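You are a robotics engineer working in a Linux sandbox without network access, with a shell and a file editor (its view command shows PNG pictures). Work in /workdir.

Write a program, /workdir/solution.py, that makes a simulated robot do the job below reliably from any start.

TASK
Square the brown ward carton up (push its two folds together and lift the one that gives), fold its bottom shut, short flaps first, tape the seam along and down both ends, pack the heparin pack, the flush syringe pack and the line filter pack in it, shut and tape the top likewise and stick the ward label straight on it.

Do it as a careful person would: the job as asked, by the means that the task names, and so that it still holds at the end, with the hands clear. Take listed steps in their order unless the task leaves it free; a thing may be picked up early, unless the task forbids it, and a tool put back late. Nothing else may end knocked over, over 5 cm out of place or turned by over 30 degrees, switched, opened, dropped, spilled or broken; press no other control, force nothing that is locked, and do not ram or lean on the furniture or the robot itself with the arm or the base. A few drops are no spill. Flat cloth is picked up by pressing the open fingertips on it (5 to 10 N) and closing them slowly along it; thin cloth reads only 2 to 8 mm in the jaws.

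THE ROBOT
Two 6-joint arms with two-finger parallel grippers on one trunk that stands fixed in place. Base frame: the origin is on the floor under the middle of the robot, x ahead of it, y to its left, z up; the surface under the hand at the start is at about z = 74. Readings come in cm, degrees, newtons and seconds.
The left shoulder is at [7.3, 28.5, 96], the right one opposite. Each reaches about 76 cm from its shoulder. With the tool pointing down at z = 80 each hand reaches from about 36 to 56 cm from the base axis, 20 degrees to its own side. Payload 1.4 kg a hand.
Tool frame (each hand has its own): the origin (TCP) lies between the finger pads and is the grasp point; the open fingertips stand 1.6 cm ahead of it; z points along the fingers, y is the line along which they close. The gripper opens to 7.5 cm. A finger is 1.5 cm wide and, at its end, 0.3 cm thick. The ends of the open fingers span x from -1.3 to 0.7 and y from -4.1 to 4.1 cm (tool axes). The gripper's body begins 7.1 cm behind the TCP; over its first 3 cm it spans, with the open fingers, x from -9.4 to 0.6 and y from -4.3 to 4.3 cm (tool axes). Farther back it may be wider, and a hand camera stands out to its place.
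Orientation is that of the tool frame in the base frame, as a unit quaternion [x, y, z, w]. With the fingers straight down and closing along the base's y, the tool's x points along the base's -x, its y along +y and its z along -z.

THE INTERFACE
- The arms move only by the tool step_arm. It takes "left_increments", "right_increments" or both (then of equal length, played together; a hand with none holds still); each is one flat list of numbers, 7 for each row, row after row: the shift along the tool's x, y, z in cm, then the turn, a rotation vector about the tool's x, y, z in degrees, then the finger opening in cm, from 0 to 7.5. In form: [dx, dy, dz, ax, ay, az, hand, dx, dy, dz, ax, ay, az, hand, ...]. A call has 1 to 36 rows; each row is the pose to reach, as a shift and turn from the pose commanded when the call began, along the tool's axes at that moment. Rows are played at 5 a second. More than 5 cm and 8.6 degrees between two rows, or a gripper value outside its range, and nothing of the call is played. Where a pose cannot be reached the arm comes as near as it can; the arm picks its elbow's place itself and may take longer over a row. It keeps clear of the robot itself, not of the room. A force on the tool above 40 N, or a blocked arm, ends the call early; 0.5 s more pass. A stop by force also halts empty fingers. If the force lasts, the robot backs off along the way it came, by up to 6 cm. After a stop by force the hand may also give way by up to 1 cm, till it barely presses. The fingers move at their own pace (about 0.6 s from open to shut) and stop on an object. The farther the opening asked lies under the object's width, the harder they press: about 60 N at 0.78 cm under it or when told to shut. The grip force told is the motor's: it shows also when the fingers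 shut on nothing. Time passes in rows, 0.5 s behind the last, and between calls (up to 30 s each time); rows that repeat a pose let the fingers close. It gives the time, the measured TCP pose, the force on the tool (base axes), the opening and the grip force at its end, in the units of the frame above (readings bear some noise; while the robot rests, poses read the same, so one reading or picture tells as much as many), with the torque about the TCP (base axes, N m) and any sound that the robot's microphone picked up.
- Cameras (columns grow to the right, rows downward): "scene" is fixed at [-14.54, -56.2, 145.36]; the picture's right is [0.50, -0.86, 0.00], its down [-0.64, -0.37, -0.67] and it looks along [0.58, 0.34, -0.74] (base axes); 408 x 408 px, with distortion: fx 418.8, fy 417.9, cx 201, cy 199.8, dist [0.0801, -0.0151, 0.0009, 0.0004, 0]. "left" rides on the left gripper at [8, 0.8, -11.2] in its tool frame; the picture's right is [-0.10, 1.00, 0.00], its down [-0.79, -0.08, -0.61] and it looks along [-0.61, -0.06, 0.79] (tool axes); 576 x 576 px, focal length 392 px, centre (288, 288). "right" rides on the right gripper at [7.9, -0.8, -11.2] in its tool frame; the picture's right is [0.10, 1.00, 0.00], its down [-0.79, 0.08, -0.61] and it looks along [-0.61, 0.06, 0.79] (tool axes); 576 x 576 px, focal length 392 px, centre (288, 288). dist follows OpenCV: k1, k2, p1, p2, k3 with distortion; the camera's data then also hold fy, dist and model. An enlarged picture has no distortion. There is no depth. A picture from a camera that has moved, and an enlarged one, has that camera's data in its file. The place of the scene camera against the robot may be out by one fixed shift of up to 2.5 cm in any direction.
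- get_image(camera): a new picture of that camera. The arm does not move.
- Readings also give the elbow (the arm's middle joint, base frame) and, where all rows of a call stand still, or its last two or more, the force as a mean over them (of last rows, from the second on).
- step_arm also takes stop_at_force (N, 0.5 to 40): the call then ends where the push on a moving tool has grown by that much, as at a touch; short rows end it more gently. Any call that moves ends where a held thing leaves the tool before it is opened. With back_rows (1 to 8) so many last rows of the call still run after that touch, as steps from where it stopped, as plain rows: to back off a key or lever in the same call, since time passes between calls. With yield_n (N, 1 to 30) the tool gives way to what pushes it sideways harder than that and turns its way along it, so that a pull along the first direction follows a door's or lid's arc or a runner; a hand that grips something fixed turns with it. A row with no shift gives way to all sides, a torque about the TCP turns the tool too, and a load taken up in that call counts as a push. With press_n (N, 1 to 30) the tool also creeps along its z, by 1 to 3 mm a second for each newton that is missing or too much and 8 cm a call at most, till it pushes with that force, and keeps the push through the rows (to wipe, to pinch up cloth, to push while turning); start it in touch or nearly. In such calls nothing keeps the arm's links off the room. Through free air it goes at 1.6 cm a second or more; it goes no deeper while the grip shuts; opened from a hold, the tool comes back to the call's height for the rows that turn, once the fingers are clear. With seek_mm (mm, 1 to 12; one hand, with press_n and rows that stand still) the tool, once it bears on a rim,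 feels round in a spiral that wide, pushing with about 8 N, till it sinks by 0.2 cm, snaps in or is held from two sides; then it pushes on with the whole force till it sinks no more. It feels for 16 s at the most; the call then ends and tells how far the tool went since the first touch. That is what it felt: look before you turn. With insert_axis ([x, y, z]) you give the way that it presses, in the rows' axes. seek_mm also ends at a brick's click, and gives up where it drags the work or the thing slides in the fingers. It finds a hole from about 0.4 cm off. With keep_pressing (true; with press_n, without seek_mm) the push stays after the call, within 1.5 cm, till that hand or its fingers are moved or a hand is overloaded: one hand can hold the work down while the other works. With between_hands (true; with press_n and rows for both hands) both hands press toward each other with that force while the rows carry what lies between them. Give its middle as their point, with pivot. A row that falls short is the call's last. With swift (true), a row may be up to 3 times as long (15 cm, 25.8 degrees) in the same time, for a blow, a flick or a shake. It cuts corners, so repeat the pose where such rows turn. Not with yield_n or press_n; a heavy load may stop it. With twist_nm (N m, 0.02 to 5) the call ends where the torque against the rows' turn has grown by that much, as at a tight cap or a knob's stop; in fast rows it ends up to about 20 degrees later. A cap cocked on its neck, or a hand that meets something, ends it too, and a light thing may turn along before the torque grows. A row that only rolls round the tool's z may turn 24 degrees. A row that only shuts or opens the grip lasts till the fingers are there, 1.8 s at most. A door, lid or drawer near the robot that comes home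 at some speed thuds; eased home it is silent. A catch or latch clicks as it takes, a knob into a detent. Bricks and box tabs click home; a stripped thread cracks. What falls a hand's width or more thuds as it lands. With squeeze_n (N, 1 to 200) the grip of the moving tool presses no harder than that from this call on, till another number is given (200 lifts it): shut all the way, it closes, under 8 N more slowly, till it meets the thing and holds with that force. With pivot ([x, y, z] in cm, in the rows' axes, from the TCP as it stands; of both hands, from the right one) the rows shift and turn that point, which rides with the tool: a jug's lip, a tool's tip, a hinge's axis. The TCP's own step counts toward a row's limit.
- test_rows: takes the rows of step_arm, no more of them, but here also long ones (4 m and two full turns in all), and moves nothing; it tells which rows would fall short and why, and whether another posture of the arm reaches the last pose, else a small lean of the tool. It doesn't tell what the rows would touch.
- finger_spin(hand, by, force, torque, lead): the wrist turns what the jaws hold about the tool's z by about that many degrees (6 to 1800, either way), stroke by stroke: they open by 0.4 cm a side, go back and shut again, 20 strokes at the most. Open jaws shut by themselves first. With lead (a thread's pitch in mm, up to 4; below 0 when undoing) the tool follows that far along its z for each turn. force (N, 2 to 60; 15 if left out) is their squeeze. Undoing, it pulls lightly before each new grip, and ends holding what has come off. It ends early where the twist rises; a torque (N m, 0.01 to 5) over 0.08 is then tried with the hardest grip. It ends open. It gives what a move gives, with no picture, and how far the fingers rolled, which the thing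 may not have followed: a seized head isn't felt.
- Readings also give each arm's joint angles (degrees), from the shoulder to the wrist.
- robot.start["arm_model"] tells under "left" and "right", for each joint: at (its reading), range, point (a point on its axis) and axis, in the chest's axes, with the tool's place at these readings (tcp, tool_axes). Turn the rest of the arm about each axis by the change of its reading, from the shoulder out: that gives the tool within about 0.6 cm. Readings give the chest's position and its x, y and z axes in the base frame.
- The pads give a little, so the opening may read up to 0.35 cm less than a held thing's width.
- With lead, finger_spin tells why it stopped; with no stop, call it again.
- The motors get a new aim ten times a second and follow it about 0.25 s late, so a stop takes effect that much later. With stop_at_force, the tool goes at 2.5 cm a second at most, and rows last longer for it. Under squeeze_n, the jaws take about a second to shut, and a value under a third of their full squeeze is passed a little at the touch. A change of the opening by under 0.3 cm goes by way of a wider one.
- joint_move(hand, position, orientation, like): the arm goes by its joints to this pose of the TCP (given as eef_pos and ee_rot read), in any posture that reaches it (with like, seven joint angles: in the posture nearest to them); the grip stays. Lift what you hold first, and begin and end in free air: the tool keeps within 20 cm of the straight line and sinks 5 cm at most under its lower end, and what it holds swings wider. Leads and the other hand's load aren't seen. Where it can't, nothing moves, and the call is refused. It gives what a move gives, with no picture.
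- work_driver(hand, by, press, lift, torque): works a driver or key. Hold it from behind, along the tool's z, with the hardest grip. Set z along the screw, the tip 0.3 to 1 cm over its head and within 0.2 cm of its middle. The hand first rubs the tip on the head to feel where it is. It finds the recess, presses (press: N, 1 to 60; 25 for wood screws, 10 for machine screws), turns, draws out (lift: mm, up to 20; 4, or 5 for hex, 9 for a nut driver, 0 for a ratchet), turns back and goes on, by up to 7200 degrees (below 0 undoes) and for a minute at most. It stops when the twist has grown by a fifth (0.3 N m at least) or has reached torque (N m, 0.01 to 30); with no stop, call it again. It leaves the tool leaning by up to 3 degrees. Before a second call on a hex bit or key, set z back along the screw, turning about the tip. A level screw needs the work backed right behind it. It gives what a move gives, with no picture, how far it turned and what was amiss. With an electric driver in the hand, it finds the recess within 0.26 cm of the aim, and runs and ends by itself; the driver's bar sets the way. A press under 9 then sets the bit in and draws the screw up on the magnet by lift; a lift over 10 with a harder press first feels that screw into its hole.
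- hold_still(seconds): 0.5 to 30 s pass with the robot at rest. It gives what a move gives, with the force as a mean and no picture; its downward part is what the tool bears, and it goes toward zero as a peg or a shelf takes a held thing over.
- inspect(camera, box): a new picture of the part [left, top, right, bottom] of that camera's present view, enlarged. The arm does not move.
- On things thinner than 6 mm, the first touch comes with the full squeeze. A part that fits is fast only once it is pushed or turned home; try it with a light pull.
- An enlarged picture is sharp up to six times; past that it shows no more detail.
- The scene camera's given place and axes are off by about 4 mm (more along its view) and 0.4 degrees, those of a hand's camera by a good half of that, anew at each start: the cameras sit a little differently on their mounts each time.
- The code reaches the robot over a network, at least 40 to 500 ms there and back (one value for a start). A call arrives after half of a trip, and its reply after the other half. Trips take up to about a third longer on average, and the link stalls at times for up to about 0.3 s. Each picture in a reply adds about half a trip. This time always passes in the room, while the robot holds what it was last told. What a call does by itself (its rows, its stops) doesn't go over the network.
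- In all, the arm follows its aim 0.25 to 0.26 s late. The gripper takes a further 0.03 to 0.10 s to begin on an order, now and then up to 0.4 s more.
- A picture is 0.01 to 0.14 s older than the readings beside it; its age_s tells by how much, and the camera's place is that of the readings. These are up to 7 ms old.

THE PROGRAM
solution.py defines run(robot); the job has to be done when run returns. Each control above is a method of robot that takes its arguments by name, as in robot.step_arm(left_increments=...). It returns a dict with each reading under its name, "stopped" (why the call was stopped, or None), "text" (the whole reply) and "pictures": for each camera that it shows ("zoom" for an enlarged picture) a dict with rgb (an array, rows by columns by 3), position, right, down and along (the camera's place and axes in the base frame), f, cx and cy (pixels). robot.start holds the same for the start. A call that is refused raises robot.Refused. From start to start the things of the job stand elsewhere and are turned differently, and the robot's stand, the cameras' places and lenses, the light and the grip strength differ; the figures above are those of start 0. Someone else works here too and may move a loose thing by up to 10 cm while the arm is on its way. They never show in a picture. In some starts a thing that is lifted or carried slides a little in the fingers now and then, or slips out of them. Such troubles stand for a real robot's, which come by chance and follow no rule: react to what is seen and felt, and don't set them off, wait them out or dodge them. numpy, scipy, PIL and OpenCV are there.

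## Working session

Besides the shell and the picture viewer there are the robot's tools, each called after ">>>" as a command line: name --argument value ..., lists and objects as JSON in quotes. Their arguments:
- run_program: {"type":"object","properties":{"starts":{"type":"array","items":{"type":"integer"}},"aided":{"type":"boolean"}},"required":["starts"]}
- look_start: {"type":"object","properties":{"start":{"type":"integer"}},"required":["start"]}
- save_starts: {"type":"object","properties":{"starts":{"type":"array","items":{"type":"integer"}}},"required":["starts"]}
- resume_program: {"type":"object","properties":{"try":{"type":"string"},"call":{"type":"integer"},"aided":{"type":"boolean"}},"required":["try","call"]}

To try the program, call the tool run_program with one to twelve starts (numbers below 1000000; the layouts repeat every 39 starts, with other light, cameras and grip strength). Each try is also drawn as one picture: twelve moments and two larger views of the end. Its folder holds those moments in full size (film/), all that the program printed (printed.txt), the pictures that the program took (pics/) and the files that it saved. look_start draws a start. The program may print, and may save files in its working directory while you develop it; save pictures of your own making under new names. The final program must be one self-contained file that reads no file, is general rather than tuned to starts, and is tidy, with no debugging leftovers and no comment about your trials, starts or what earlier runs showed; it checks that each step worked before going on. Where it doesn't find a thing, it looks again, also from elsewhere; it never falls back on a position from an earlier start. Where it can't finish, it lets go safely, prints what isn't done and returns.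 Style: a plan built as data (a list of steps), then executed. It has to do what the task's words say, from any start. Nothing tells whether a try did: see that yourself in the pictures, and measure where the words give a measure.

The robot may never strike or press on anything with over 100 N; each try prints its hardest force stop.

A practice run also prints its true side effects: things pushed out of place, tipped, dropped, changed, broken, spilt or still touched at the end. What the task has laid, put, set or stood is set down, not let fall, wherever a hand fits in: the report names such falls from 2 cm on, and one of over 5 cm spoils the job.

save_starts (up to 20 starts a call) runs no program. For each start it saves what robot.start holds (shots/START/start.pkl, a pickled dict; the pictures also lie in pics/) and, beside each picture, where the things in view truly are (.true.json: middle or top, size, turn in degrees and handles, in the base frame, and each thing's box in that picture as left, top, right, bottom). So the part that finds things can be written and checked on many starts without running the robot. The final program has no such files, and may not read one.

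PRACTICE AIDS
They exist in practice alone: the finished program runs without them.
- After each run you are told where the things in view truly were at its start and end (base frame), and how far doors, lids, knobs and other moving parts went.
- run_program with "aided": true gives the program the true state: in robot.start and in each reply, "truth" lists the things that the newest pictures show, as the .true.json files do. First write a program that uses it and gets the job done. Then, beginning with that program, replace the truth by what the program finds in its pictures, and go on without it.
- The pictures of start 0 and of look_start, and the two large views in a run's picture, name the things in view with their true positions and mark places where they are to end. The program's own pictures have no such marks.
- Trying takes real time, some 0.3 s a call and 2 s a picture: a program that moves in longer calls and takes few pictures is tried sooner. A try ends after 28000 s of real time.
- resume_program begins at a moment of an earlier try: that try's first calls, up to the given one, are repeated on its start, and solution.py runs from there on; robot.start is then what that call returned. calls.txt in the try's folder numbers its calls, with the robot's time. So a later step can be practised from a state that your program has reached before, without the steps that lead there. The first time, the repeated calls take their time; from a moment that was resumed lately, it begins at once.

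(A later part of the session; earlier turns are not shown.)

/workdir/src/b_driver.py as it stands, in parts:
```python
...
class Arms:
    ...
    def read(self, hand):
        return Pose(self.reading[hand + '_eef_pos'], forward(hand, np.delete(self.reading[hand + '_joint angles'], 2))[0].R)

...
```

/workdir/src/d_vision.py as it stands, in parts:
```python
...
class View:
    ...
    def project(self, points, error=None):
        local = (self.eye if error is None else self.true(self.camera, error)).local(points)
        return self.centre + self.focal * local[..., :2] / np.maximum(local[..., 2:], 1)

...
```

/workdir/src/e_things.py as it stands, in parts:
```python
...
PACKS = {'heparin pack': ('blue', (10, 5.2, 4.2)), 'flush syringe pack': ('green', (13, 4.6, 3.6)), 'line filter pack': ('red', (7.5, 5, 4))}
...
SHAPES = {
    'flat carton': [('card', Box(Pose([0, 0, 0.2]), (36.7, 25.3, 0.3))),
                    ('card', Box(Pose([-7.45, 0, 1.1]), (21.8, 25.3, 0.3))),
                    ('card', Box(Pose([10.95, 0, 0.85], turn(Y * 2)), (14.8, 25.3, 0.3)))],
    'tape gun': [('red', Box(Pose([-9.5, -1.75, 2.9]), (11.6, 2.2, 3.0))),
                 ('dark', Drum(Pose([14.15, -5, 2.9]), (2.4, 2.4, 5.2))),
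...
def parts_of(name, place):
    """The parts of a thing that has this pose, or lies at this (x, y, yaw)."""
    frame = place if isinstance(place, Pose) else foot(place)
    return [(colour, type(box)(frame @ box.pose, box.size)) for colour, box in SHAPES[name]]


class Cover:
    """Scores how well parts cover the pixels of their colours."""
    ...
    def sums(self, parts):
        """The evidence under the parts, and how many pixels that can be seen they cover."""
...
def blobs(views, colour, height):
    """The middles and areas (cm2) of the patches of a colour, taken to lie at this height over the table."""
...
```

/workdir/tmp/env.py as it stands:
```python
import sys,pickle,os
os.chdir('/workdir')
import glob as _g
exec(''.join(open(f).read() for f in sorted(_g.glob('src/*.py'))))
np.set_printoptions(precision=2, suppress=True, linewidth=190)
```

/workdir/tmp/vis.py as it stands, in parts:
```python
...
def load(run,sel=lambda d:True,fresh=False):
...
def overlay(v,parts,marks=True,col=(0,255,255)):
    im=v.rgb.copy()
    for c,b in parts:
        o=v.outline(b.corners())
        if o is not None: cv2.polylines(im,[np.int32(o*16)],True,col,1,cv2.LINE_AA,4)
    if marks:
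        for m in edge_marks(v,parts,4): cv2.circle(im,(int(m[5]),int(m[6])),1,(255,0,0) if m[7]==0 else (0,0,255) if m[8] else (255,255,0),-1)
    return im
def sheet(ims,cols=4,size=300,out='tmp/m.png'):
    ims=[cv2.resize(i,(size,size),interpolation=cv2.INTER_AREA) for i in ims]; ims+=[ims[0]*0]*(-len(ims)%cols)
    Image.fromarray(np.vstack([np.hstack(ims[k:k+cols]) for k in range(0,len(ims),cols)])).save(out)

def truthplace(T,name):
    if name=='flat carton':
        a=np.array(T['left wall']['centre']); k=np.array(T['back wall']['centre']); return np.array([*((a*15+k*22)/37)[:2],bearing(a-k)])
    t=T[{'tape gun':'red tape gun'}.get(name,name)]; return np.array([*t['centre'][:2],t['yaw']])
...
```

```bash
cd /workdir/old/dev1 && ls -la . .. && wc -c *.py && cat gun.py twist.py flip.py
```

```text
.:
total 208
drwxr-xr-x 2 agent agent 4096 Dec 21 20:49 .
drwxr-xr-x 5 agent agent 4096 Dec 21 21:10 ..
-rw-r--r-- 1 agent agent 7617 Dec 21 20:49 base.py
-rwxr-xr-x 1 agent agent  106 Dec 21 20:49 build.sh
-rw-r--r-- 1 agent agent 2462 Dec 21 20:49 dry.py
-rw-r--r-- 1 agent agent  894 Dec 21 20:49 e1.py
-rw-r--r-- 1 agent agent  647 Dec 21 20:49 e2.py
-rw-r--r-- 1 agent agent 2062 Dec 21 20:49 e3.py
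-rw-r--r-- 1 agent agent 2310 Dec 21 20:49 e4.py
-rw-r--r-- 1 agent agent 2384 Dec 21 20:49 e5.py
-rw-r--r-- 1 agent agent 1181 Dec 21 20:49 e6.py
-rw-r--r-- 1 agent agent 1112 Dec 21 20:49 e7.py
-rw-r--r-- 1 agent agent 1101 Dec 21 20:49 e8.py
-rw-r--r-- 1 agent agent  892 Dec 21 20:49 e9.py
-rw-r--r-- 1 agent agent 2578 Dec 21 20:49 f1.py
-rw-r--r-- 1 agent agent 1698 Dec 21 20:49 f2.py
-rw-r--r-- 1 agent agent 1345 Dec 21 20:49 f3.py
-rw-r--r-- 1 agent agent 1579 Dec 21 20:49 f4.py
-rw-r--r-- 1 agent agent 1448 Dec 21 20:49 f5.py
-rw-r--r-- 1 agent agent  151 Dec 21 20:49 f6.py
-rw-r--r-- 1 agent agent  404 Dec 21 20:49 f7.py
-rw-r--r-- 1 agent agent  293 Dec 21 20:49 f8.py
-rw-r--r-- 1 agent agent 2769 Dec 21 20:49 flip.py
-rw-r--r-- 1 agent agent 1444 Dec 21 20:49 fold.py
-rw-r--r-- 1 agent agent  997 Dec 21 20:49 fold2.py
-rw-r--r-- 1 agent agent 1021 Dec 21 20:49 fold3.py
-rw-r--r-- 1 agent agent 1677 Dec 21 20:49 g1.py
-rw-r--r-- 1 agent agent 1001 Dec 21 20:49 g2.py
-rw-r--r-- 1 agent agent 1026 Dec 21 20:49 g3.py
-rw-r--r-- 1 agent agent 3169 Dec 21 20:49 gun.py
-rw-r--r-- 1 agent agent 2321 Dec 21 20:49 kin.py
-rw-r--r-- 1 agent agent  943 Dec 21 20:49 kin0.py
-rw-r--r-- 1 agent agent  545 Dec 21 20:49 l1.py
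-rw-r--r-- 1 agent agent 1297 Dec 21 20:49 l2.py
-rw-r--r-- 1 agent agent 5430 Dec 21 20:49 lab.py
-rwxr-xr-x 1 agent agent  142 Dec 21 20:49 mk.sh
-rw-r--r-- 1 agent agent  655 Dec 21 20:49 p1.py
-rw-r--r-- 1 agent agent 1295 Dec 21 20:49 p2.py
-rw-r--r-- 1 agent agent  681 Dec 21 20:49 p3.py
-rw-r--r-- 1 agent agent 2258 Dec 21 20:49 s1.py
-rw-r--r-- 1 agent agent 2343 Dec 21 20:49 s2.py
-rw-r--r-- 1 agent agent 1424 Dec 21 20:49 s3.py
-rw-r--r-- 1 agent agent 1228 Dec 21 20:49 s4.py
-rw-r--r-- 1 agent agent  765 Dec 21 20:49 t1.py
-rw-r--r-- 1 agent agent 1326 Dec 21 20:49 t2.py
-rw-r--r-- 1 agent agent 1125 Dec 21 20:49 t3.py
-rw-r--r-- 1 agent agent 1166 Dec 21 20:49 t4.py
-rw-r--r-- 1 agent agent 1757 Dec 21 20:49 twist.py
-rw-r--r-- 1 agent agent  965 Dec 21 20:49 v1.py
-rw-r--r-- 1 agent agent 1422 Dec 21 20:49 v2.py

..:
total 20
drwxr-xr-x  5 agent agent 4096 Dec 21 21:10 .
drwxr-xr-x 11 agent agent 4096 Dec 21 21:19 ..
drwxr-xr-x  2 agent agent 4096 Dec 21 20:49 dev1
drwxr-xr-x  2 agent agent 4096 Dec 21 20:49 src1
drwxr-xr-x  2 agent agent 4096 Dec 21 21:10 src2
 7617 base.py
 2462 dry.py
  894 e1.py
  647 e2.py
 2062 e3.py
 2310 e4.py
 2384 e5.py
 1181 e6.py
 1112 e7.py
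 1101 e8.py
  892 e9.py
 2578 f1.py
 1698 f2.py
 1345 f3.py
 1579 f4.py
 1448 f5.py
  151 f6.py
  404 f7.py
  293 f8.py
 2769 flip.py
 1444 fold.py
  997 fold2.py
 1021 fold3.py
 1677 g1.py
 1001 g2.py
 1026 g3.py
 3169 gun.py
 2321 kin.py
  943 kin0.py
  545 l1.py
 1297 l2.py
 5430 lab.py
  655 p1.py
 1295 p2.py
  681 p3.py
 2258 s1.py
 2343 s2.py
 1424 s3.py
 1228 s4.py
  765 t1.py
 1326 t2.py
 1125 t3.py
 1166 t4.py
 1757 twist.py
  965 v1.py
 1422 v2.py
74208 total
ROLLER=np.array([14.15,-5,0]); REV=Pose([-5,-1.75,0],axes(-Z*cos(25)+X*sin(25),x=X)); RL=REV.local(ROLLER); NAT=Pose([-7.5,-1.75,0],axes(-Z,x=-X))
def gun(b):
    t=b.T['red tape gun']; return level(*t['centre'],t['yaw'])
def up(B,x,z,psi,y=0):
    d=B.R[:,0]; gx=-d*cos(psi)+Z*sin(psi); gy=d*sin(psi)+Z*cos(psi)
    return placing(B.at(x,y,z),np.column_stack([gx,gy,cross(gx,gy)]),ROLLER)@REV
GUN=np.array([[*REV.local([x,y,0]),r] for x,y,r in ((14.15,-5,2.5),(10,-2.5,2.8),(3.8,.8,5.8),(-9,-1.75,1.8),(-13.5,-1.75,1.8))])
def fetch(b,B):
    G=level(26.2,-54.9,76.9,-41)
    b.things.pop('red tape gun',0)
    b.travel('right',G@NAT+Z*14,5.5); b.move('right',G@NAT+Z*.3,speed=2); b.settle('right',G@NAT)
    b.grip('right',0); b.move('right',b.command['right']+Z*4,speed=1.5)
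    G2=level(33,-52,77.1,28)
    b.move('right',G2@NAT+Z*4); b.move('right',G2@NAT,speed=1); b.grip('right',5.5); b.move('right',b.command['right']+Z*12)
    G=G2-Z*.2
    b.travel('right',G@REV+Z*10,4.5); b.move('right',G@REV,speed=2); b.settle('right',G@REV)
    b.grip('right',0); b.move('right',b.command['right']+Z*10,speed=1.5); b.load['right']=GUN
    b.travel('right',up(B,-15,2,-80)); look(b); b.state('ready',gun(b).p,(b.pose('right')@REV.inverse()).p)
def seam(s,depth=0):
    """roller centre (x,z), and the surface normal, s cm from the far top edge"""
    r=1.2-depth; L=22.4; q=1.9; T=.58
    if s<0: return -11.2-r,T+s,(-1,0)
    if s<q: a=90*s/q; return -11.2-r*cos(a),T+r*sin(a),(-cos(a),sin(a))
    s-=q
    if s<L: return -11.2+s,T+r,(0,1)
    s-=L
    if s<q: a=90*s/q; return 11.2+r*sin(a),T+r*cos(a),(sin(a),cos(a))
    return 11.2+r,T-(s-q),(1,0)
def rollpose(B,s,psi,F,depth=0):
    x,z,n=seam(s,depth); return pushing('right',up(B,x,z,psi),-F*(B.R@[n[0],0,n[1]]),RL)
def gs(b,B,tag):
    look(b,'scene'); t=b.T['red tape gun']; c=b.T['brown ward carton']
    print('#',b.n,tag,B.local(b.pose('right').at(RL)),B.local(t['centre']),t['yaw'],t['tilt'],B.R.T@b.force('right'),c['centre'],c['yaw'],[k for k in b.fresh if 'tape' in k and 'gun' not in k])
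GUN=np.array([[*REV.local([x,y,z]),1.5] for z in (-1.5,1.5) for x,y in [(14,-4.8),(12,-3.3),(10,-2),(-1,-2)]+[(3.8+4*cos(a),.8+4*sin(a)) for a in range(0,360,40)]]+[[*REV.local([x,-1.75,0]),1.7] for x in (-8,-11,-14)])
def aside(b,B,gunposes):
    b.load['right']=GUN; oth=np.vstack([b.balls('right',p,2) for p in gunposes])
    ch=[(abs(p-50)*.02+abs(ro)*.005+abs(x-3)*.1,(pointing(radial('left',B.p)+a,p,ro),x,a,p,ro)) for a in range(-60,1,10) for p in (30,40,50,60) for ro in range(-60,61,20) for x in (0,3,6)]
    ps=lambda c:[placing(B.at(c[1],-5.6,.6),c[0],TIP)]
    c,room,why=b.choose('left',ch,ps,opening=0,skip=('carton',),other=oth,enough=1); print(c[1:],round(room,1),why)
    return ps(c)[0]
COM=REV.local([2.5,-.5,0])
def gp(B,x,y,z,psi,fx,fz):
    P=up(B,x,z,psi,y); return pushing('right',P,B.R@[fx,0,fz]+Z*4.9,RL,cross(P.R@(COM-RL),Z*4.9)*.01)
def laygun(b):
    G=level(33,-52,77.1,28); b.things.pop('red tape gun',0)
    b.travel('right',G@REV+Z*8,skip=('carton',)); b.move('right',G@REV+Z*.3,speed=1); b.grip('right',4.5); b.load['right']=np.zeros((0,4)); b.move('right',b.command['right']+Z*12)
def flapframe(B,side,ph):
    """x along the hinge toward the near end, z toward the tip"""
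    return B@Pose([0,7.5*side,.4],turn(X*ph*side))
def wrench(h,pose,F,M):
    q=inverse(h,pose)[0]; t=jacobian(h,q).T@np.r_[np.asarray(F)*.573,np.asarray(M)]
    return forward(h,q+np.degrees(t/STIFFNESS))[0]
def twist(b,B,side,top=72,press=9):
    G=Pose([9.3,0,5.8],pointing(180,15)); P=lambda ph:flapframe(B,side,ph)@G
    now=b.T[('front' if side>0 else 'back')+' bottom flap'].get('now',0)
    b.travel('left',P(now)@Pose(-Z*6),3,skip=('carton',)); b.settle('left',P(now)@Pose(-Z*6),.15,1); b.move('left',b.command['left']@Pose(Z*6),speed=1.5)
    print(b.grip('left',0))
    def cmd(ph):
        arm=(P(ph).p-flapframe(B,side,0).p)@B.R[:,1]*-side
        return wrench('left',P(ph),-Z*press,B.R[:,0]*side*max(0,min(.45,(ph-now)*.012)-press*arm*.01))
    for i,j in ((now,top),):
        b.play({'left':[(cmd(ph),0) for ph in np.arange(i,j+1,4)]}); look(b,'scene','right'); b.state(j,b.force('left'),b.reading['left_ft_torque'])
    b.play({'left':[(cmd(top).toward(P(42),k/8),0) for k in range(1,9)]}); b.grip('left',2); b.move('left',b.command['left']+B.R[:,0]*7); look(b); b.state('off')
def shut(b,B,press=20):
    R=pointing(B.yaw+180,45)
    def hold(ph,r=5.6): return pushing('left',placing(B.at(6.5,0,.4+r*cos(ph)+.3*sin(ph)),R,TIP),-Z*press*np.clip((ph-35)/35,0,1)),min(7.5,2*(7.5-r*sin(ph)+.3*cos(ph)))
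    b.travel('left',hold(30)[0]+Z*2,7.5,skip=('carton',)); b.move('left',hold(30)[0])
    b.play({'left':[hold(ph) for ph in range(30,71,4)]}); look(b,'scene','left'); b.state('half',b.force('left'))
    b.play({'left':[hold(ph) for ph in range(74,91,4)]}); look(b,'scene','left'); b.state('shut',b.force('left'),B.local(b.pose('left').at(TIP)))
def centre(b):
    """body frame: origin at the middle of the walls, x toward the near end"""
    T=b.T; c=[np.array(T[k]['centre']) for k in ('left wall','right wall','front wall','back wall') if k in b.seen]
    return c
def slide(b,B,B2,press=4):
    P={}
    for h,x in (('left',7),('right',-6)):
        ch=[(abs(p-55)*.02+abs(ro)*.005+abs(a)*.01,pointing(radial(h,B.at(x,0,0))+a,p,ro)) for a in (-20,0,20) for p in (40,50,60,70) for ro in (-60,-30,0,30,60)]
        ps=lambda R,ks=(0,7,14),up=0:[placing(B.toward(B2,k/14).at(x,3,.55+up),R,TIP) for k in ks]
        R,room,why=b.choose(h,ch,lambda R:ps(R,up=1.5),opening=0,skip=('arm','flap'),enough=1); print(h,round(room,1),why)
        P[h]=ps(R,range(15)); b.travel(h,P[h][0]+Z*3,0)
    b.play({h:[(p,0) for p in [P[h][0]+Z*k for k in (2,1,0)]+[pushing(h,p,-Z*press) for p in P[h][:1]*3+P[h]+P[h][-1:]]+[P[h][-1]+Z*k for k in (0,1,2,4)]] for h in SIDE})
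def quarter(b,C,yaw,stage,s,cone=33,F=7,op=5):
    ax=heading(yaw); side=cross(Z,ax)
    def mid(th,lift=1):
        t=(stage*90+th)*s; R=turn(ax*t); pts=np.array([R@(side*y+Z*z) for y in (-7.7,7.7) for z in (5.6,-12.8)])
        return np.array([C[0],C[1],TABLE])+Z*(-pts[:,2].min()+lift*np.interp(th,[0,12,78,90],[0,1.5,1.5,0]))
    L=lambda th,out=0:placing(mid(th)+ax*(11.2+out),turn(ax*s*(th-45))@pointing(yaw+180,cone),[-1.0,0,1.6])
    keep=b.things; b.things={**others(b),'carton sweep':Box(level(*mid(45),yaw),(21.4,30,30))}
    ch=[(abs(ro)*.003+(1-pointing(a,p)[:,2]@ax)*3,(pointing(a,p,ro),a,p,ro)) for a in range(20,101,8) for p in range(10,61,10) for ro in range(-100,101,20)]
    ps=lambda c,ths=(0,45,90),out=0:[placing(mid(th)-ax*(11.2+out),c[0],TIP) for th in ths]
    c,room,why=b.choose('right',ch,lambda c:ps(c,out=1.2),opening=0,skip=('arm',),enough=1.5); print(c[1:],round(room,1),why,b.room('left',[L(t,1) for t in (0,45,90)],op,skip=('arm',)))
    Rr=lambda th,out=0:ps(c,(th,),out)[0]
    b.things=keep; b.travel('left',L(0,3),op); b.travel('right',Rr(0,3),0)
    for h,P in (('left',L(0,3)),('right',Rr(0,3))): b.settle(h,P,.2,1)
    def both(th,f,out=0): return {'left':(pushing('left',L(th,out),-ax*f),op),'right':(pushing('right',Rr(th,out),ax*f),0)}
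    def run(seq): b.play({h:[s[h] for s in seq] for h in SIDE})
    run([both(0,0,o) for o in (2,1,0)]+[both(0,F*k/4) for k in range(1,5)]); look(b,'scene'); b.state('clamp',b.force('left'),b.force('right'))
    run([both(th,F) for th in np.arange(3,46,3)]); look(b,'scene','right'); b.state('45')
    run([both(th,F) for th in np.arange(48,91,3)]); look(b,'scene'); b.state('90')
    run([both(90,F*k/4) for k in (3,2,1,0)]+[both(90,0,o) for o in (1,2,3)]); look(b,'scene','left'); b.state('off',[(k[0],b.T[k]['centre']) for k in ('left wall','right wall') if k in b.seen])
```

```bash
cd /workdir/old/dev1 && for f in fold.py fold2.py fold3.py f3.py f4.py f5.py t1.py t2.py t3.py t4.py p1.py p2.py p3.py l1.py l2.py; do echo "#### $f"; cat $f; done
```

```text
#### fold.py
SP=11.5; SK=8
def arc(B,yaw,dist,along,r,ph):
    return (B@level(0,0,0,yaw)@Pose([dist,along,0 if dist>9 else .4],turn(Y*-ph))).at(.4,0,r)
def foldpair(b,B,spec,top,skip,dwell):
    paths={}; oth=np.array([[0,0,0,0.]])
    for h,(yaw,dist,r,als) in spec.items():
        n=-(B@level(0,0,0,yaw)).R[:,0]; ra=radial(h,B.p); ch=[]
        for a in range(-60,76,15):
          for p in range(25,86,10):
            for ro in range(-90,91,30):
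              for al in als:
                R=pointing(ra+a*-SIDE[h],p,ro); lean=R[:,2]@n
                if lean>-.45: ch.append((abs(lean-.45)*2+abs(ro)*.004+abs(al)*.1,(R,al,a,p,ro)))
        ps=lambda c,phs=(-20,45,90,top):[placing(arc(B,yaw,dist,c[1],r,ph),c[0],TIP) for ph in phs]
        c,room,why=b.choose(h,ch,ps,opening=0,skip=skip,other=oth,enough=1.5); print(h,c[1:],round(room,1),why)
        oth=np.vstack([arm_balls(h,p,0) for p in ps(c)[2:]])
        paths[h]=ps(c,np.arange(-24,top+1,4))
    for h in paths: b.travel(h,paths[h][0],0)
    for h in paths: b.settle(h,paths[h][0],.2,1)
    n=len(next(iter(paths.values())))
    for i,j in ((0,13),(13,22),(22,n)):
        b.play({h:[(p,0) for p in paths[h][i:j]] for h in paths}); look(b,'scene'); b.state(j*4-28,b.force('left'),b.force('right'))
    b.call('hold_still',seconds=dwell); look(b); b.state('dwelt')
    b.play({h:[(p,0) for p in paths[h][:8:-3]]+[(paths[h][9]+Z*k,0) for k in (2,3)] for h in paths}); look(b); b.state('off')
#### fold2.py
def crease2(b,B,tops):
    paths={}; oth=np.array([[0,0,0,0.]])
    for h,yaw in (('left',0),('right',180)):
        ch=[(abs(p-70)*.01+abs(al)*.1,(pointing(radial(h,B.p)+a,p,ro),al,a,p,ro)) for a in range(-60,61,15) for p in (55,62,70,80,90) for ro in range(-105,106,15) for al in (-2,0,2)]
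        ps=lambda c,phs=(60,100,140):[placing(arc(B,yaw,11,c[1],5.6,ph),c[0],TIP) for ph in phs]
        b.things['rim']=Box(B@level(0,0,0,yaw)@Pose([11,0,-5]),(.4,15,10.4))
        c,room,why=b.choose(h,ch,ps,opening=0,skip=('body','near','far'),other=oth,enough=1.2); print(c[1:],round(room,1),why); b.things.pop('rim')
        oth=np.vstack([arm_balls(h,p,0) for p in ps(c)]); paths[h]=ps(c,np.linspace(55,tops[h],18))
    for h in paths: b.travel(h,paths[h][0],0)
    b.play({h:[(p,0) for p in paths[h]+paths[h][-1:]*3] for h in paths}); look(b,'left','right'); b.state('crease',b.force('left'),b.force('right'))
    b.play({h:[(p,0) for p in paths[h][::-2]+[paths[h][0]@Pose(-Z*2)]] for h in paths})
#### fold3.py
def longs(b,B,top):
    paths={}; oth=np.array([[0,0,0,0.]])
    for h,yaw,al in (('left',-90,5),('right',90,-5)):
        n=-(B@level(0,0,0,yaw)).R[:,0]; ch=[]
        for a in range(-60,76,15):
          for p in range(25,76,10):
            for ro in range(-90,91,30):
                R=pointing(radial(h,B.p)+a,p,ro); ch.append((abs(R[:,2]@n-.45)*2+abs(ro)*.004,(R,a,p,ro)))
        ps=lambda c,phs=(-20,45,top):[placing(arc(B,yaw,7.5,al,5.3,ph),c[0],TIP) for ph in phs]
        c,room,why=b.choose(h,ch,ps,opening=0,skip=('carton',),other=oth,enough=1.5)
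        oth=np.vstack([arm_balls(h,p,0) for p in ps(c)[2:]]); paths[h]=ps(c,np.arange(-24,top+1,4))
    for h in paths: b.travel(h,paths[h][0],0)
    for i,j in ((0,11),(11,14),(14,17),(17,22),(22,40)):
        b.play({h:[(p,0) for p in paths[h][i:j]+[paths[h][:j][-1]]*2] for h in paths}); look(b,'right','left'); b.state(j*4-28,b.force('left'),b.force('right'))
    b.play({h:[(p,0) for p in paths[h][:j][::-3]] for h in paths}); look(b); b.state('off')
    
#### f3.py
def crease(b,B,yaw,top,dwell,h='right'):
    ch=[(abs(p-80)*.02+abs(al)*.1,(pointing(radial(h,B.p)+a,p,ro),al,a,p,ro)) for a in range(-60,61,20) for p in (60,70,80,90) for ro in range(-90,91,30) for al in (-2,0,2)]
    ps=lambda c,phs=(60,100,top):[placing(arc(B,yaw,11,c[1],6,ph),c[0],TIP) for ph in phs]
    b.things['rim']=Box(B@level(0,0,0,yaw)@Pose([11,0,-5]),(.4,15,10.4))
    c,room,why=b.choose(h,ch,ps,opening=0,skip=('body','near','far'),enough=1.5); print(c[1:],round(room,1),why); b.things.pop('rim')
    P=ps(c,range(55,top+1,5)); b.travel(h,P[0],0)
    b.play({h:[(p,0) for p in P[:-4]]}); look(b,'scene',h); b.state(top-20,b.force(h))
    b.play({h:[(p,0) for p in P[-4:]]}); b.call('hold_still',seconds=dwell); look(b,'scene',h); b.state(top,b.force(h))
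    b.play({h:[(p,0) for p in P[::-2]]+[(P[0]+Z*3,0)]}); look(b,'scene',h); b.state('off')
def trial(b):
    b.opening['left']=0; b.opening['right']=0
    look(b); B=boxframe(b); print(B.p,B.yaw); b.things={**others(b),**carton_things(B,70)}
    b.travel('left',Pose([30,10,102],pointing(-30,60)),skip=('carton',))
    crease(b,B,180,155,1); crease(b,B,0,145,5)
    look(b); B=boxframe(b); print(B.p,B.yaw)
    foldpair(b,B,{'left':(-90,7.5,5.3,(8,)),'right':(90,7.5,5.3,(-6,))},88,('carton body','left flap','right flap','near','far'),3)
    B=boxframe(b); print(B.p,B.yaw)
#### f4.py
def crease2(b,B,dwells):
    paths={}; oth=np.array([[0,0,0,0.]])
    for h,yaw in (('left',0),('right',180)):
        ch=[(abs(p-70)*.01+abs(al)*.1,(pointing(radial(h,B.p)+a,p,ro),al,a,p,ro)) for a in range(-60,61,15) for p in (55,62,70,80,90) for ro in range(-105,106,15) for al in (-2,0,2)]
        ps=lambda c,phs=(60,100,140):[placing(arc(B,yaw,11,c[1],5.6,ph),c[0],TIP) for ph in phs]
        b.things['rim']=Box(B@level(0,0,0,yaw)@Pose([11,0,-5]),(.4,15,10.4))
        c,room,why=b.choose(h,ch,ps,opening=0,skip=('body','near','far'),other=oth,enough=1.2); print(c[1:],round(room,1),why); b.things.pop('rim')
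        oth=np.vstack([arm_balls(h,p,0) for p in ps(c)]); paths[h]=ps(c,range(55,146,5))
    for h in paths: b.travel(h,paths[h][0],0)
    for dw in dwells:
        b.play({h:[(p,0) for p in paths[h]] for h in paths}); b.call('hold_still',seconds=dw); look(b,'left','right'); b.state(dw,b.force('left'),b.force('right'))
        b.play({h:[(p,0) for p in paths[h][::-2]] for h in paths}); look(b,'left','right'); b.state('off')
        if b.T['left bottom flap'].get('now',0)>87 and b.T['right bottom flap'].get('now',0)>87: break
    b.play({h:b.line(h,b.command[h]+Z*5) for h in paths})
def trial(b):
    b.opening['left']=0; b.opening['right']=0
    look(b); B=boxframe(b); b.things={**others(b),**carton_things(B,70)}
    crease2(b,B,(5,10,30))
    look(b); B=boxframe(b); print(B.p,B.yaw)
    foldpair(b,B,{'left':(-90,7.5,5.3,(6,)),'right':(90,7.5,5.3,(-6,))},88,('carton body','left flap','right flap','near','far'),30)
    B=boxframe(b); print(B.p,B.yaw)
#### f5.py
def longs(b,B,top):
    paths={}; oth=np.array([[0,0,0,0.]])
    for h,yaw,al in (('left',-90,5),('right',90,-5)):
        n=-(B@level(0,0,0,yaw)).R[:,0]; ch=[]
        for a in range(-60,76,15):
          for p in range(25,76,10):
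            for ro in range(-90,91,30):
                R=pointing(radial(h,B.p)+a,p,ro); ch.append((abs(R[:,2]@n-.45)*2+abs(ro)*.004,(R,a,p,ro)))
        ps=lambda c,phs=(-20,45,top):[placing(arc(B,yaw,7.5,al,5.3,ph),c[0],TIP) for ph in phs]
        c,room,why=b.choose(h,ch,ps,opening=0,skip=('carton',),other=oth,enough=1.5)
        oth=np.vstack([arm_balls(h,p,0) for p in ps(c)[2:]]); paths[h]=ps(c,np.arange(-24,top+1,4))
    for h in paths: b.travel(h,paths[h][0],0)
    for i,j in ((0,14),(14,17),(17,40)):
        b.play({h:[(p,0) for p in paths[h][i:j]+[paths[h][:j][-1]]*2] for h in paths}); look(b,'scene','left'); b.state(j*4-28,b.force('left'),b.force('right'))
        if j==17 and b.T['back bottom flap'].get('now',0)<20 and b.T['front bottom flap'].get('now',0)<20: break
    b.play({h:[(p,0) for p in paths[h][:j][::-3]] for h in paths}); look(b); b.state('off')
    return j>17
def trial(b):
    b.opening['left']=0; b.opening['right']=0
    b.play({h:b.line(h,b.command[h]@Pose(-Z*3)) for h in SIDE})
    for top in (0,150,156,163):
        look(b); B=boxframe(b); b.things={**others(b),**carton_things(B,70)}
        if top: crease2(b,B,{'left':top,'right':140})
        if longs(b,B,88): break
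#### t1.py
def trial(b):
    b.opening['left']=3.8; b.opening['right']=0
    B=level(42.95,-24.77,91.8,131)
    b.move('right',up(B,-15,-5,-90),speed=1.5); gs(b,B,'near')
    b.move('right',rollpose(B,-5.5,-90,0),speed=.6); gs(b,B,'touch')
    b.move('right',rollpose(B,-5.5,-90,6),rows=5); b.call('hold_still',seconds=1); gs(b,B,'press')
    b.play({'right':[(rollpose(B,s,-90,6),0) for s in np.arange(-5.5,-.4,.5)]}); gs(b,B,'up')
    b.play({'right':[(rollpose(B,s,-90+s*4,6),0) for s in np.arange(0,5.1,.25)]}); gs(b,B,'corner')
    b.play({'right':[(rollpose(B,s,-70,6),0) for s in np.arange(5,12.1,.5)]}); gs(b,B,'top'); szoom(b,B.at(-5,0,2),26); b.pic('left')
    b.move('right',b.command['right']+Z*4,speed=.6); gs(b,B,'lift'); szoom(b,B.at(-5,0,2),26); b.pic('left')
#### t2.py
def trial(b):
    b.opening['left']=3.8; b.opening['right']=0
    B=level(42.95,-24.77,91.8,131); b.command['right']=rollpose(B,12,-70,6)
    R=pointing(130.05+180,45); b.command['left']=pushing('left',placing(level(42.95,-24.77,91.8,130.05).at(6.5,0,.7),R,TIP),-Z*20)
    b.play({'right':[(rollpose(B,s,-70,6),0) for s in np.arange(12,15.1,.5)]})
    PSI=lambda s:np.interp(s,[15,22,26.2,33],[-70,-55,-30,-30])
    P=aside(b,B,[up(B,*seam(s)[:2],PSI(s)) for s in (15,19,23,26,29,32)])
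    b.move('left',placing(B.at(8.5,0,2),R,TIP),rows=5); gs(b,B,'let go'); b.state()
    b.move('left',placing(B.at(13,-6,3),R,TIP),P+Z*2,opening=0); b.move('left',P,speed=1); b.move('left',pushing('left',P,-Z*20),rows=5); gs(b,B,'held'); print(B.local(b.pose('left').at(TIP)))
    b.play({'right':[(rollpose(B,s,PSI(s),6),0) for s in np.arange(15,24.1,.5)]}); gs(b,B,'end'); szoom(b,B.at(5,0,0),30)
    b.play({'right':[(rollpose(B,s,PSI(s),6),0) for s in np.arange(24,27.1,.15)]}); gs(b,B,'corner')
    b.play({'right':[(rollpose(B,s,PSI(s),6),0) for s in np.arange(27,32.6,.4)]}); gs(b,B,'down'); szoom(b,B.at(11,0,-2),24)
    for psi in (-45,-60,-75,-90):
        b.move('right',rollpose(B,32.5,psi,6),spin=3); gs(b,B,psi); szoom(b,B.at(11,0,-2),24)
    b.move('right',up(B,18,-5,-80),speed=.6); gs(b,B,'off'); szoom(b,B.at(11,0,-2),24)
#### t3.py
def trial(b):
    b.opening['left']=0; b.opening['right']=0
    B=level(42.95,-24.77,91.8,131); b.command['right']=rollpose(B,15,-70,6)
    def rp(x,z,psi,fx,fz): return pushing('right',up(B,x,z,psi),B.R@[fx,0,fz],RL)
    b.move('right',rp(1.9,1.78,-68,3.5,-5),rp(6,1.78,-55,3.5,-5),rp(10.5,1.78,-45,3.5,-5),speed=.5); gs(b,B,'end')
    b.move('right',rp(14.2,1.6,-35,3.5,0),speed=.3); gs(b,B,'past')
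    b.move('right',rp(14,-1,-30,2.5,-2.5),speed=.3); gs(b,B,'below'); szoom(b,B.at(11,0,-2),24)
    b.move('right',rp(12.4,-1.2,-30,-5,-2),speed=.3); gs(b,B,'wall')
    b.move('right',rp(12.4,-5.5,-30,-5,-3.5),speed=.4); gs(b,B,'down'); szoom(b,B.at(11,0,-2),24)
    for psi in (-45,-60,-75,-90):
        b.move('right',rp(12.4,-5.5,psi,-5,-2),spin=3); gs(b,B,psi)
        if 'snap' in b.reading['text']: break
    szoom(b,B.at(11,0,-2),24)
    b.move('right',up(B,18,-6,psi),speed=.6); gs(b,B,'off'); szoom(b,B.at(11,0,-2),24)
    b.move('right',up(B,18,6,-60),up(B,-5,6,-80),speed=2); gs(b,B,'away')
    b.move('left',b.pose('left')+(Z*3+B.R[:,0]*22),speed=1.5); b.pic('left'); szoom(b,B.at(5,0,0),34); look(b); b.state()
#### t4.py
def trial(b):
    b.opening['left']=0; b.opening['right']=0
    B=level(42.95,-24.77,91.8,131); b.command['right']=rollpose(B,15,-70,6); o=np.zeros(3)
    def step(tag,x,z,psi,fx,fz,free=(1,1,0),speed=.5):
        b.move('right',gp(B,*(np.array([x,0,z])+o),psi,fx,fz),speed=speed,spin=3); gs(b,B,tag)
        o[:]+=.7*(np.array([x,0,z])-B.local(b.pose('right').at(RL)))*free
        return 'snap' in b.reading['text']
    step('a',3,1.5,-65,2,-5); step('b',7,1.5,-55,2,-5); step('c',10.5,1.5,-45,2,-5)
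    step('past',13.6,1,-38,2,0,(1,1,1),.3); step('below',13,-1,-35,.5,-1.5,(1,1,1),.3)
    step('wall',12.3,-1.5,-35,-3.5,-1.5,(0,1,1),.3); step('down',12.3,-5,-35,-3.5,-2,(0,1,1)); szoom(b,B.at(11,0,-2),24)
    for x,z,psi in ((13,-5,-50),(13.3,-5,-65),(13.6,-6,-65),(14.5,-6.5,-70),(15.5,-7,-75),(17,-7.5,-80),(18,-8,-90)):
        if step((x,z,psi),x,z,psi,0,0,(0,1,0)): break
    b.move('right',up(B,18,-5,-60),speed=.6); szoom(b,B.at(11,0,-2),24)
    b.move('right',up(B,18,6,-60),up(B,-5,6,-80),speed=2)
    b.move('left',b.pose('left')+(Z*3+B.R[:,0]*22),speed=1.5); b.pic('left'); b.load['right']=GUN; laygun(b); szoom(b,B.at(5,0,0),34); look(b); b.state()
#### p1.py
def trial(b):
    b.opening['left']=0; b.opening['right']=4.5
    look(b); B=level(45.9,-24.9,91.8,137); b.things={**others(b),**carton_things(B,90,90)}
    G=gun(b) if 'red tape gun' in b.T else level(33,-52,77,28)
    P=eye_pose(b,'right',G.at(12,-2,2.9),22,[0,30,60,-30],[88]); b.travel('right',P); b.pic('right'); zoom_at(b,'right',G.at(12,-3,2.9),12); print(b.T['red tape gun'])
    B2=level(45,-24,91.8,106); slide(b,B,B2); look(b,'scene','left'); b.state(); B=boxframe(b) if hasattr(b.robot,'joint_move') else B2; print(B.p,B.yaw)
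    quarter(b,B.p,B.yaw,0,1); quarter(b,B.p,B.yaw,1,1)
    b.move('left',b.command['left']+Z*15); look(b); b.state()
#### p2.py
def trial(b):
    b.opening['left']=0; b.opening['right']=0; real=hasattr(b.robot,'joint_move')
    B=level(44.7,-26,91.8,136)
    if real: b.command['left']=pushing('left',b.pose('left'),-Z*20)
    def step(x,z,psi):
        b.move('right',gp(B,x,0,z,psi,0,0),speed=.5,spin=3); print((x,z,psi),B.local(b.pose('right').at(RL)),B.R.T@b.force('right'))
        return 'snap' in b.reading['text']
    for k,s in enumerate([(13.5,-4.6,-35),(15,-4.6,-35),(17,-4.6,-35),(18,-4.6,-35),(19.3,-4.6,-35),(19.5,-6,-55),(20,-8,-70),(19,-10,-70),(19,-12,-70),(21,-12,-70)]):
        if step(*s): break
        if k in (2,4,6): szoom(b,B.at(14,0,-3),24)
    szoom(b,B.at(14,0,-3),24)
    b.move('right',up(B,19,-4,-60),up(B,18,6,-60),up(B,-5,6,-80),speed=2)
    b.move('left',b.pose('left')+(Z*3+B.R[:,0]*22),speed=1.5); b.pic('left'); b.load['right']=GUN; laygun(b); look(b)
    if real: B=boxframe(b)
    b.things={**others(b),**carton_things(B,90,90)}; print(B.p,B.yaw)
    B2=level(45,-24,91.8,106); slide(b,B,B2); look(b); b.state(); B=boxframe(b) if real else B2; print(B.p,B.yaw)
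    b.things={**others(b),**carton_things(B,90,90)}
    if abs(B.yaw-106)>10: return
    quarter(b,B.p,B.yaw,0,1); b.things=others(b); quarter(b,B.p,B.yaw,1,1)
    b.move('left',b.command['left']+Z*15); look(b); b.state()
#### p3.py
def trial(b):
    b.opening['left']=0; b.opening['right']=0; real=hasattr(b.robot,'joint_move')
    look(b); B=level(46.45,-22.73,91.8,128); b.things={**others(b),**carton_things(B,90,90)}
    b.travel('left',Pose([36,0,100],pointing(-45,45))); R=pointing(25,45); P=placing(B.at(9,10,-7),R,TIP); b.travel('right',P); b.move('right',P-B.R[:,1]*10,speed=1); b.move('right',P+Z*4)
    look(b); B=boxframe(b) if real else level(49,-21,91.8,106); print(B.p,B.yaw)
    b.things={**others(b),**carton_things(B,90,90)}
    if abs(B.yaw-106)>11: return
    quarter(b,B.p,B.yaw,0,1); b.things=others(b); quarter(b,B.p,B.yaw,1,1)
    b.move('left',b.command['left']+Z*15); look(b); b.state()
#### l1.py
def trial(b):
    b.opening['left']=5; b.opening['right']=0
    look(b); B=level(51,-20.5,84.8,108); b.things={**others(b),'carton':Box(level(51,-20.5,84,108),(23,19,21))}
    t=b.T['ward label']; L=level(*t['centre'],t['yaw']); print(t)
    b.travel('right',Pose([38,-52,100],pointing(-35,60)),7.5,skip=('carton',))
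    szoom(b,L.p,24); szoom(b,[64,-52,84],46)
    for h,azs,els,d in (('right',[20,30,40],[55],30),('right',[-30,-20,-10,0],[10,15,20],24)):
        P=eye_pose(b,h,L.p,d,azs,els); b.travel(h,P,7.5); b.pic(h); zoom_at(b,h,L.p,20)
#### l2.py
def trial(b):
    t=b.T['ward label']; L=level(*t['centre'],t['yaw']); b.things=others(b); b.things.pop('ward label')
    def st(tag,size=22):
        look(b,'right'); szoom(b,b.pose('right').p+L.R[:,1]*3,size); t=b.T['ward label']; print('#',b.n,tag,b.pose('right').p,t['centre'],t['yaw'],t['tilt'],t['size'],b.force('right'),b.width('right'))
    P=Pose(L.at(2.7,-4.9,.3),pointing(8,20,-90)); print(inverse('right',P))
    d=heading(8)
    b.travel('right',P-d*5,3); b.settle('right',P-d*5); st('before')
    b.move('right',b.command['right']+d*5,speed=1); b.settle('right',P,tries=1); st('at')
    b.grip('right',0); st('shut')
    b.move('right',b.command['right']+(Z*2-L.R[:,1]*.5),speed=.5); st('lift')
    b.move('right',b.command['right']+(Z*3-L.R[:,1]*2),speed=.5); st('lift2')
    b.move('right',b.command['right']+(Z*2-L.R[:,1]*6-d*4),speed=1); st('free')
    at,u,v=b.flat()
    Q=Pose([52,-28,84],pointing(-5,20,-90)); b.move('right',Q+Z*6,Q,speed=2); st('over')
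    Q=Pose([55,-28,80],pointing(-5,25,-90)); b.move('right',Q,speed=1); st('low')
    b.move('right',Q-Z*3.3,speed=.5); st('down')
    b.move('right',b.command['right']+Z*.3,opening=1,rows=3); b.move('right',b.command['right']-d*4,speed=.5); st('out')
    b.move('right',b.command['right']+(Z*6-d*3),speed=1); st('away')
```

```bash
cd /workdir && cat > tmp/sv3.py <<'E'
exec(open('/workdir/tmp/vis.py').read())
V=load('runs/055_start17',lambda d:d['step'] in('','survey'),fresh=True); T=V[-1].T
print(len(V),truthplace(T,'tape gun'))
print([(s.round(0)[:2].tolist(),round(a)) for s,a in blobs(V,'red',5.4)[:14]])
c=Cover(V,{c for c,_ in SHAPES['tape gun']},4)
print(c.sums(parts_of('tape gun',truthplace(T,'tape gun'))))
sheet([f(v) for v in (V[0],V[2],V[5]) for f in (lambda v:overlay(v,parts_of('tape gun',truthplace(T,'tape gun')),False),classes)],6,200)
E
python3 tmp/sv3.py
```

```text
14 [ 40.3 -38.9 -11. ]
[([191.0, -650.0], 126208), ([211.0, -430.0], 13242), ([206.0, -817.0], 1296), ([62.0, -147.0], 870), ([57.0, -118.0], 361), ([69.0, -127.0], 262), ([57.0, -119.0], 214), ([75.0, -197.0], 190), ([60.0, -151.0], 70), ([31.0, -35.0], 60), ([43.0, -124.0], 47), ([45.0, -37.0], 39), ([42.0, -37.0], 38), ([45.0, -36.0], 37)]
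(np.float32(-699.5967), np.float32(5038.6895))
```

View /workdir/tmp/m.png

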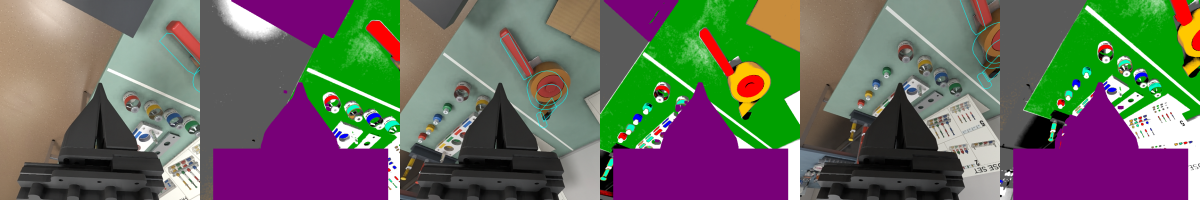

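```bash
cd /workdir && cat > tmp/sv3.py <<'E'
exec(open('/workdir/tmp/vis.py').read())
ims=[]
for run in ('runs/055_start22','runs/055_start7'):
    V=load(run); T=V[-1].T
    for n in PACKS:
        c=[]
        for v in V:
            if n not in v.rec['fresh']: continue
            p=np.array(v.T[n]['centre']); px=v.project(p); d=np.linalg.norm(p-v.eye.p)
            if 80<px.min() and px.max()<496 and v.open[int(px[1]),int(px[0])]>.5: c.append((d,v,px))
        if c:
            d,v,px=min(c,key=lambda q:q[0]); r=int(392*9/d); im=overlay(v,parts_of(n,truthplace(v.T,n)),False)
            ims.append(np.pad(im,((200,200),(200,200),(0,0)))[200+int(px[1])-r:200+int(px[1])+r,200+int(px[0])-r:200+int(px[0])+r])
sheet(ims,6,200)
E
python3 tmp/sv3.py
```

```text
(no output)
```

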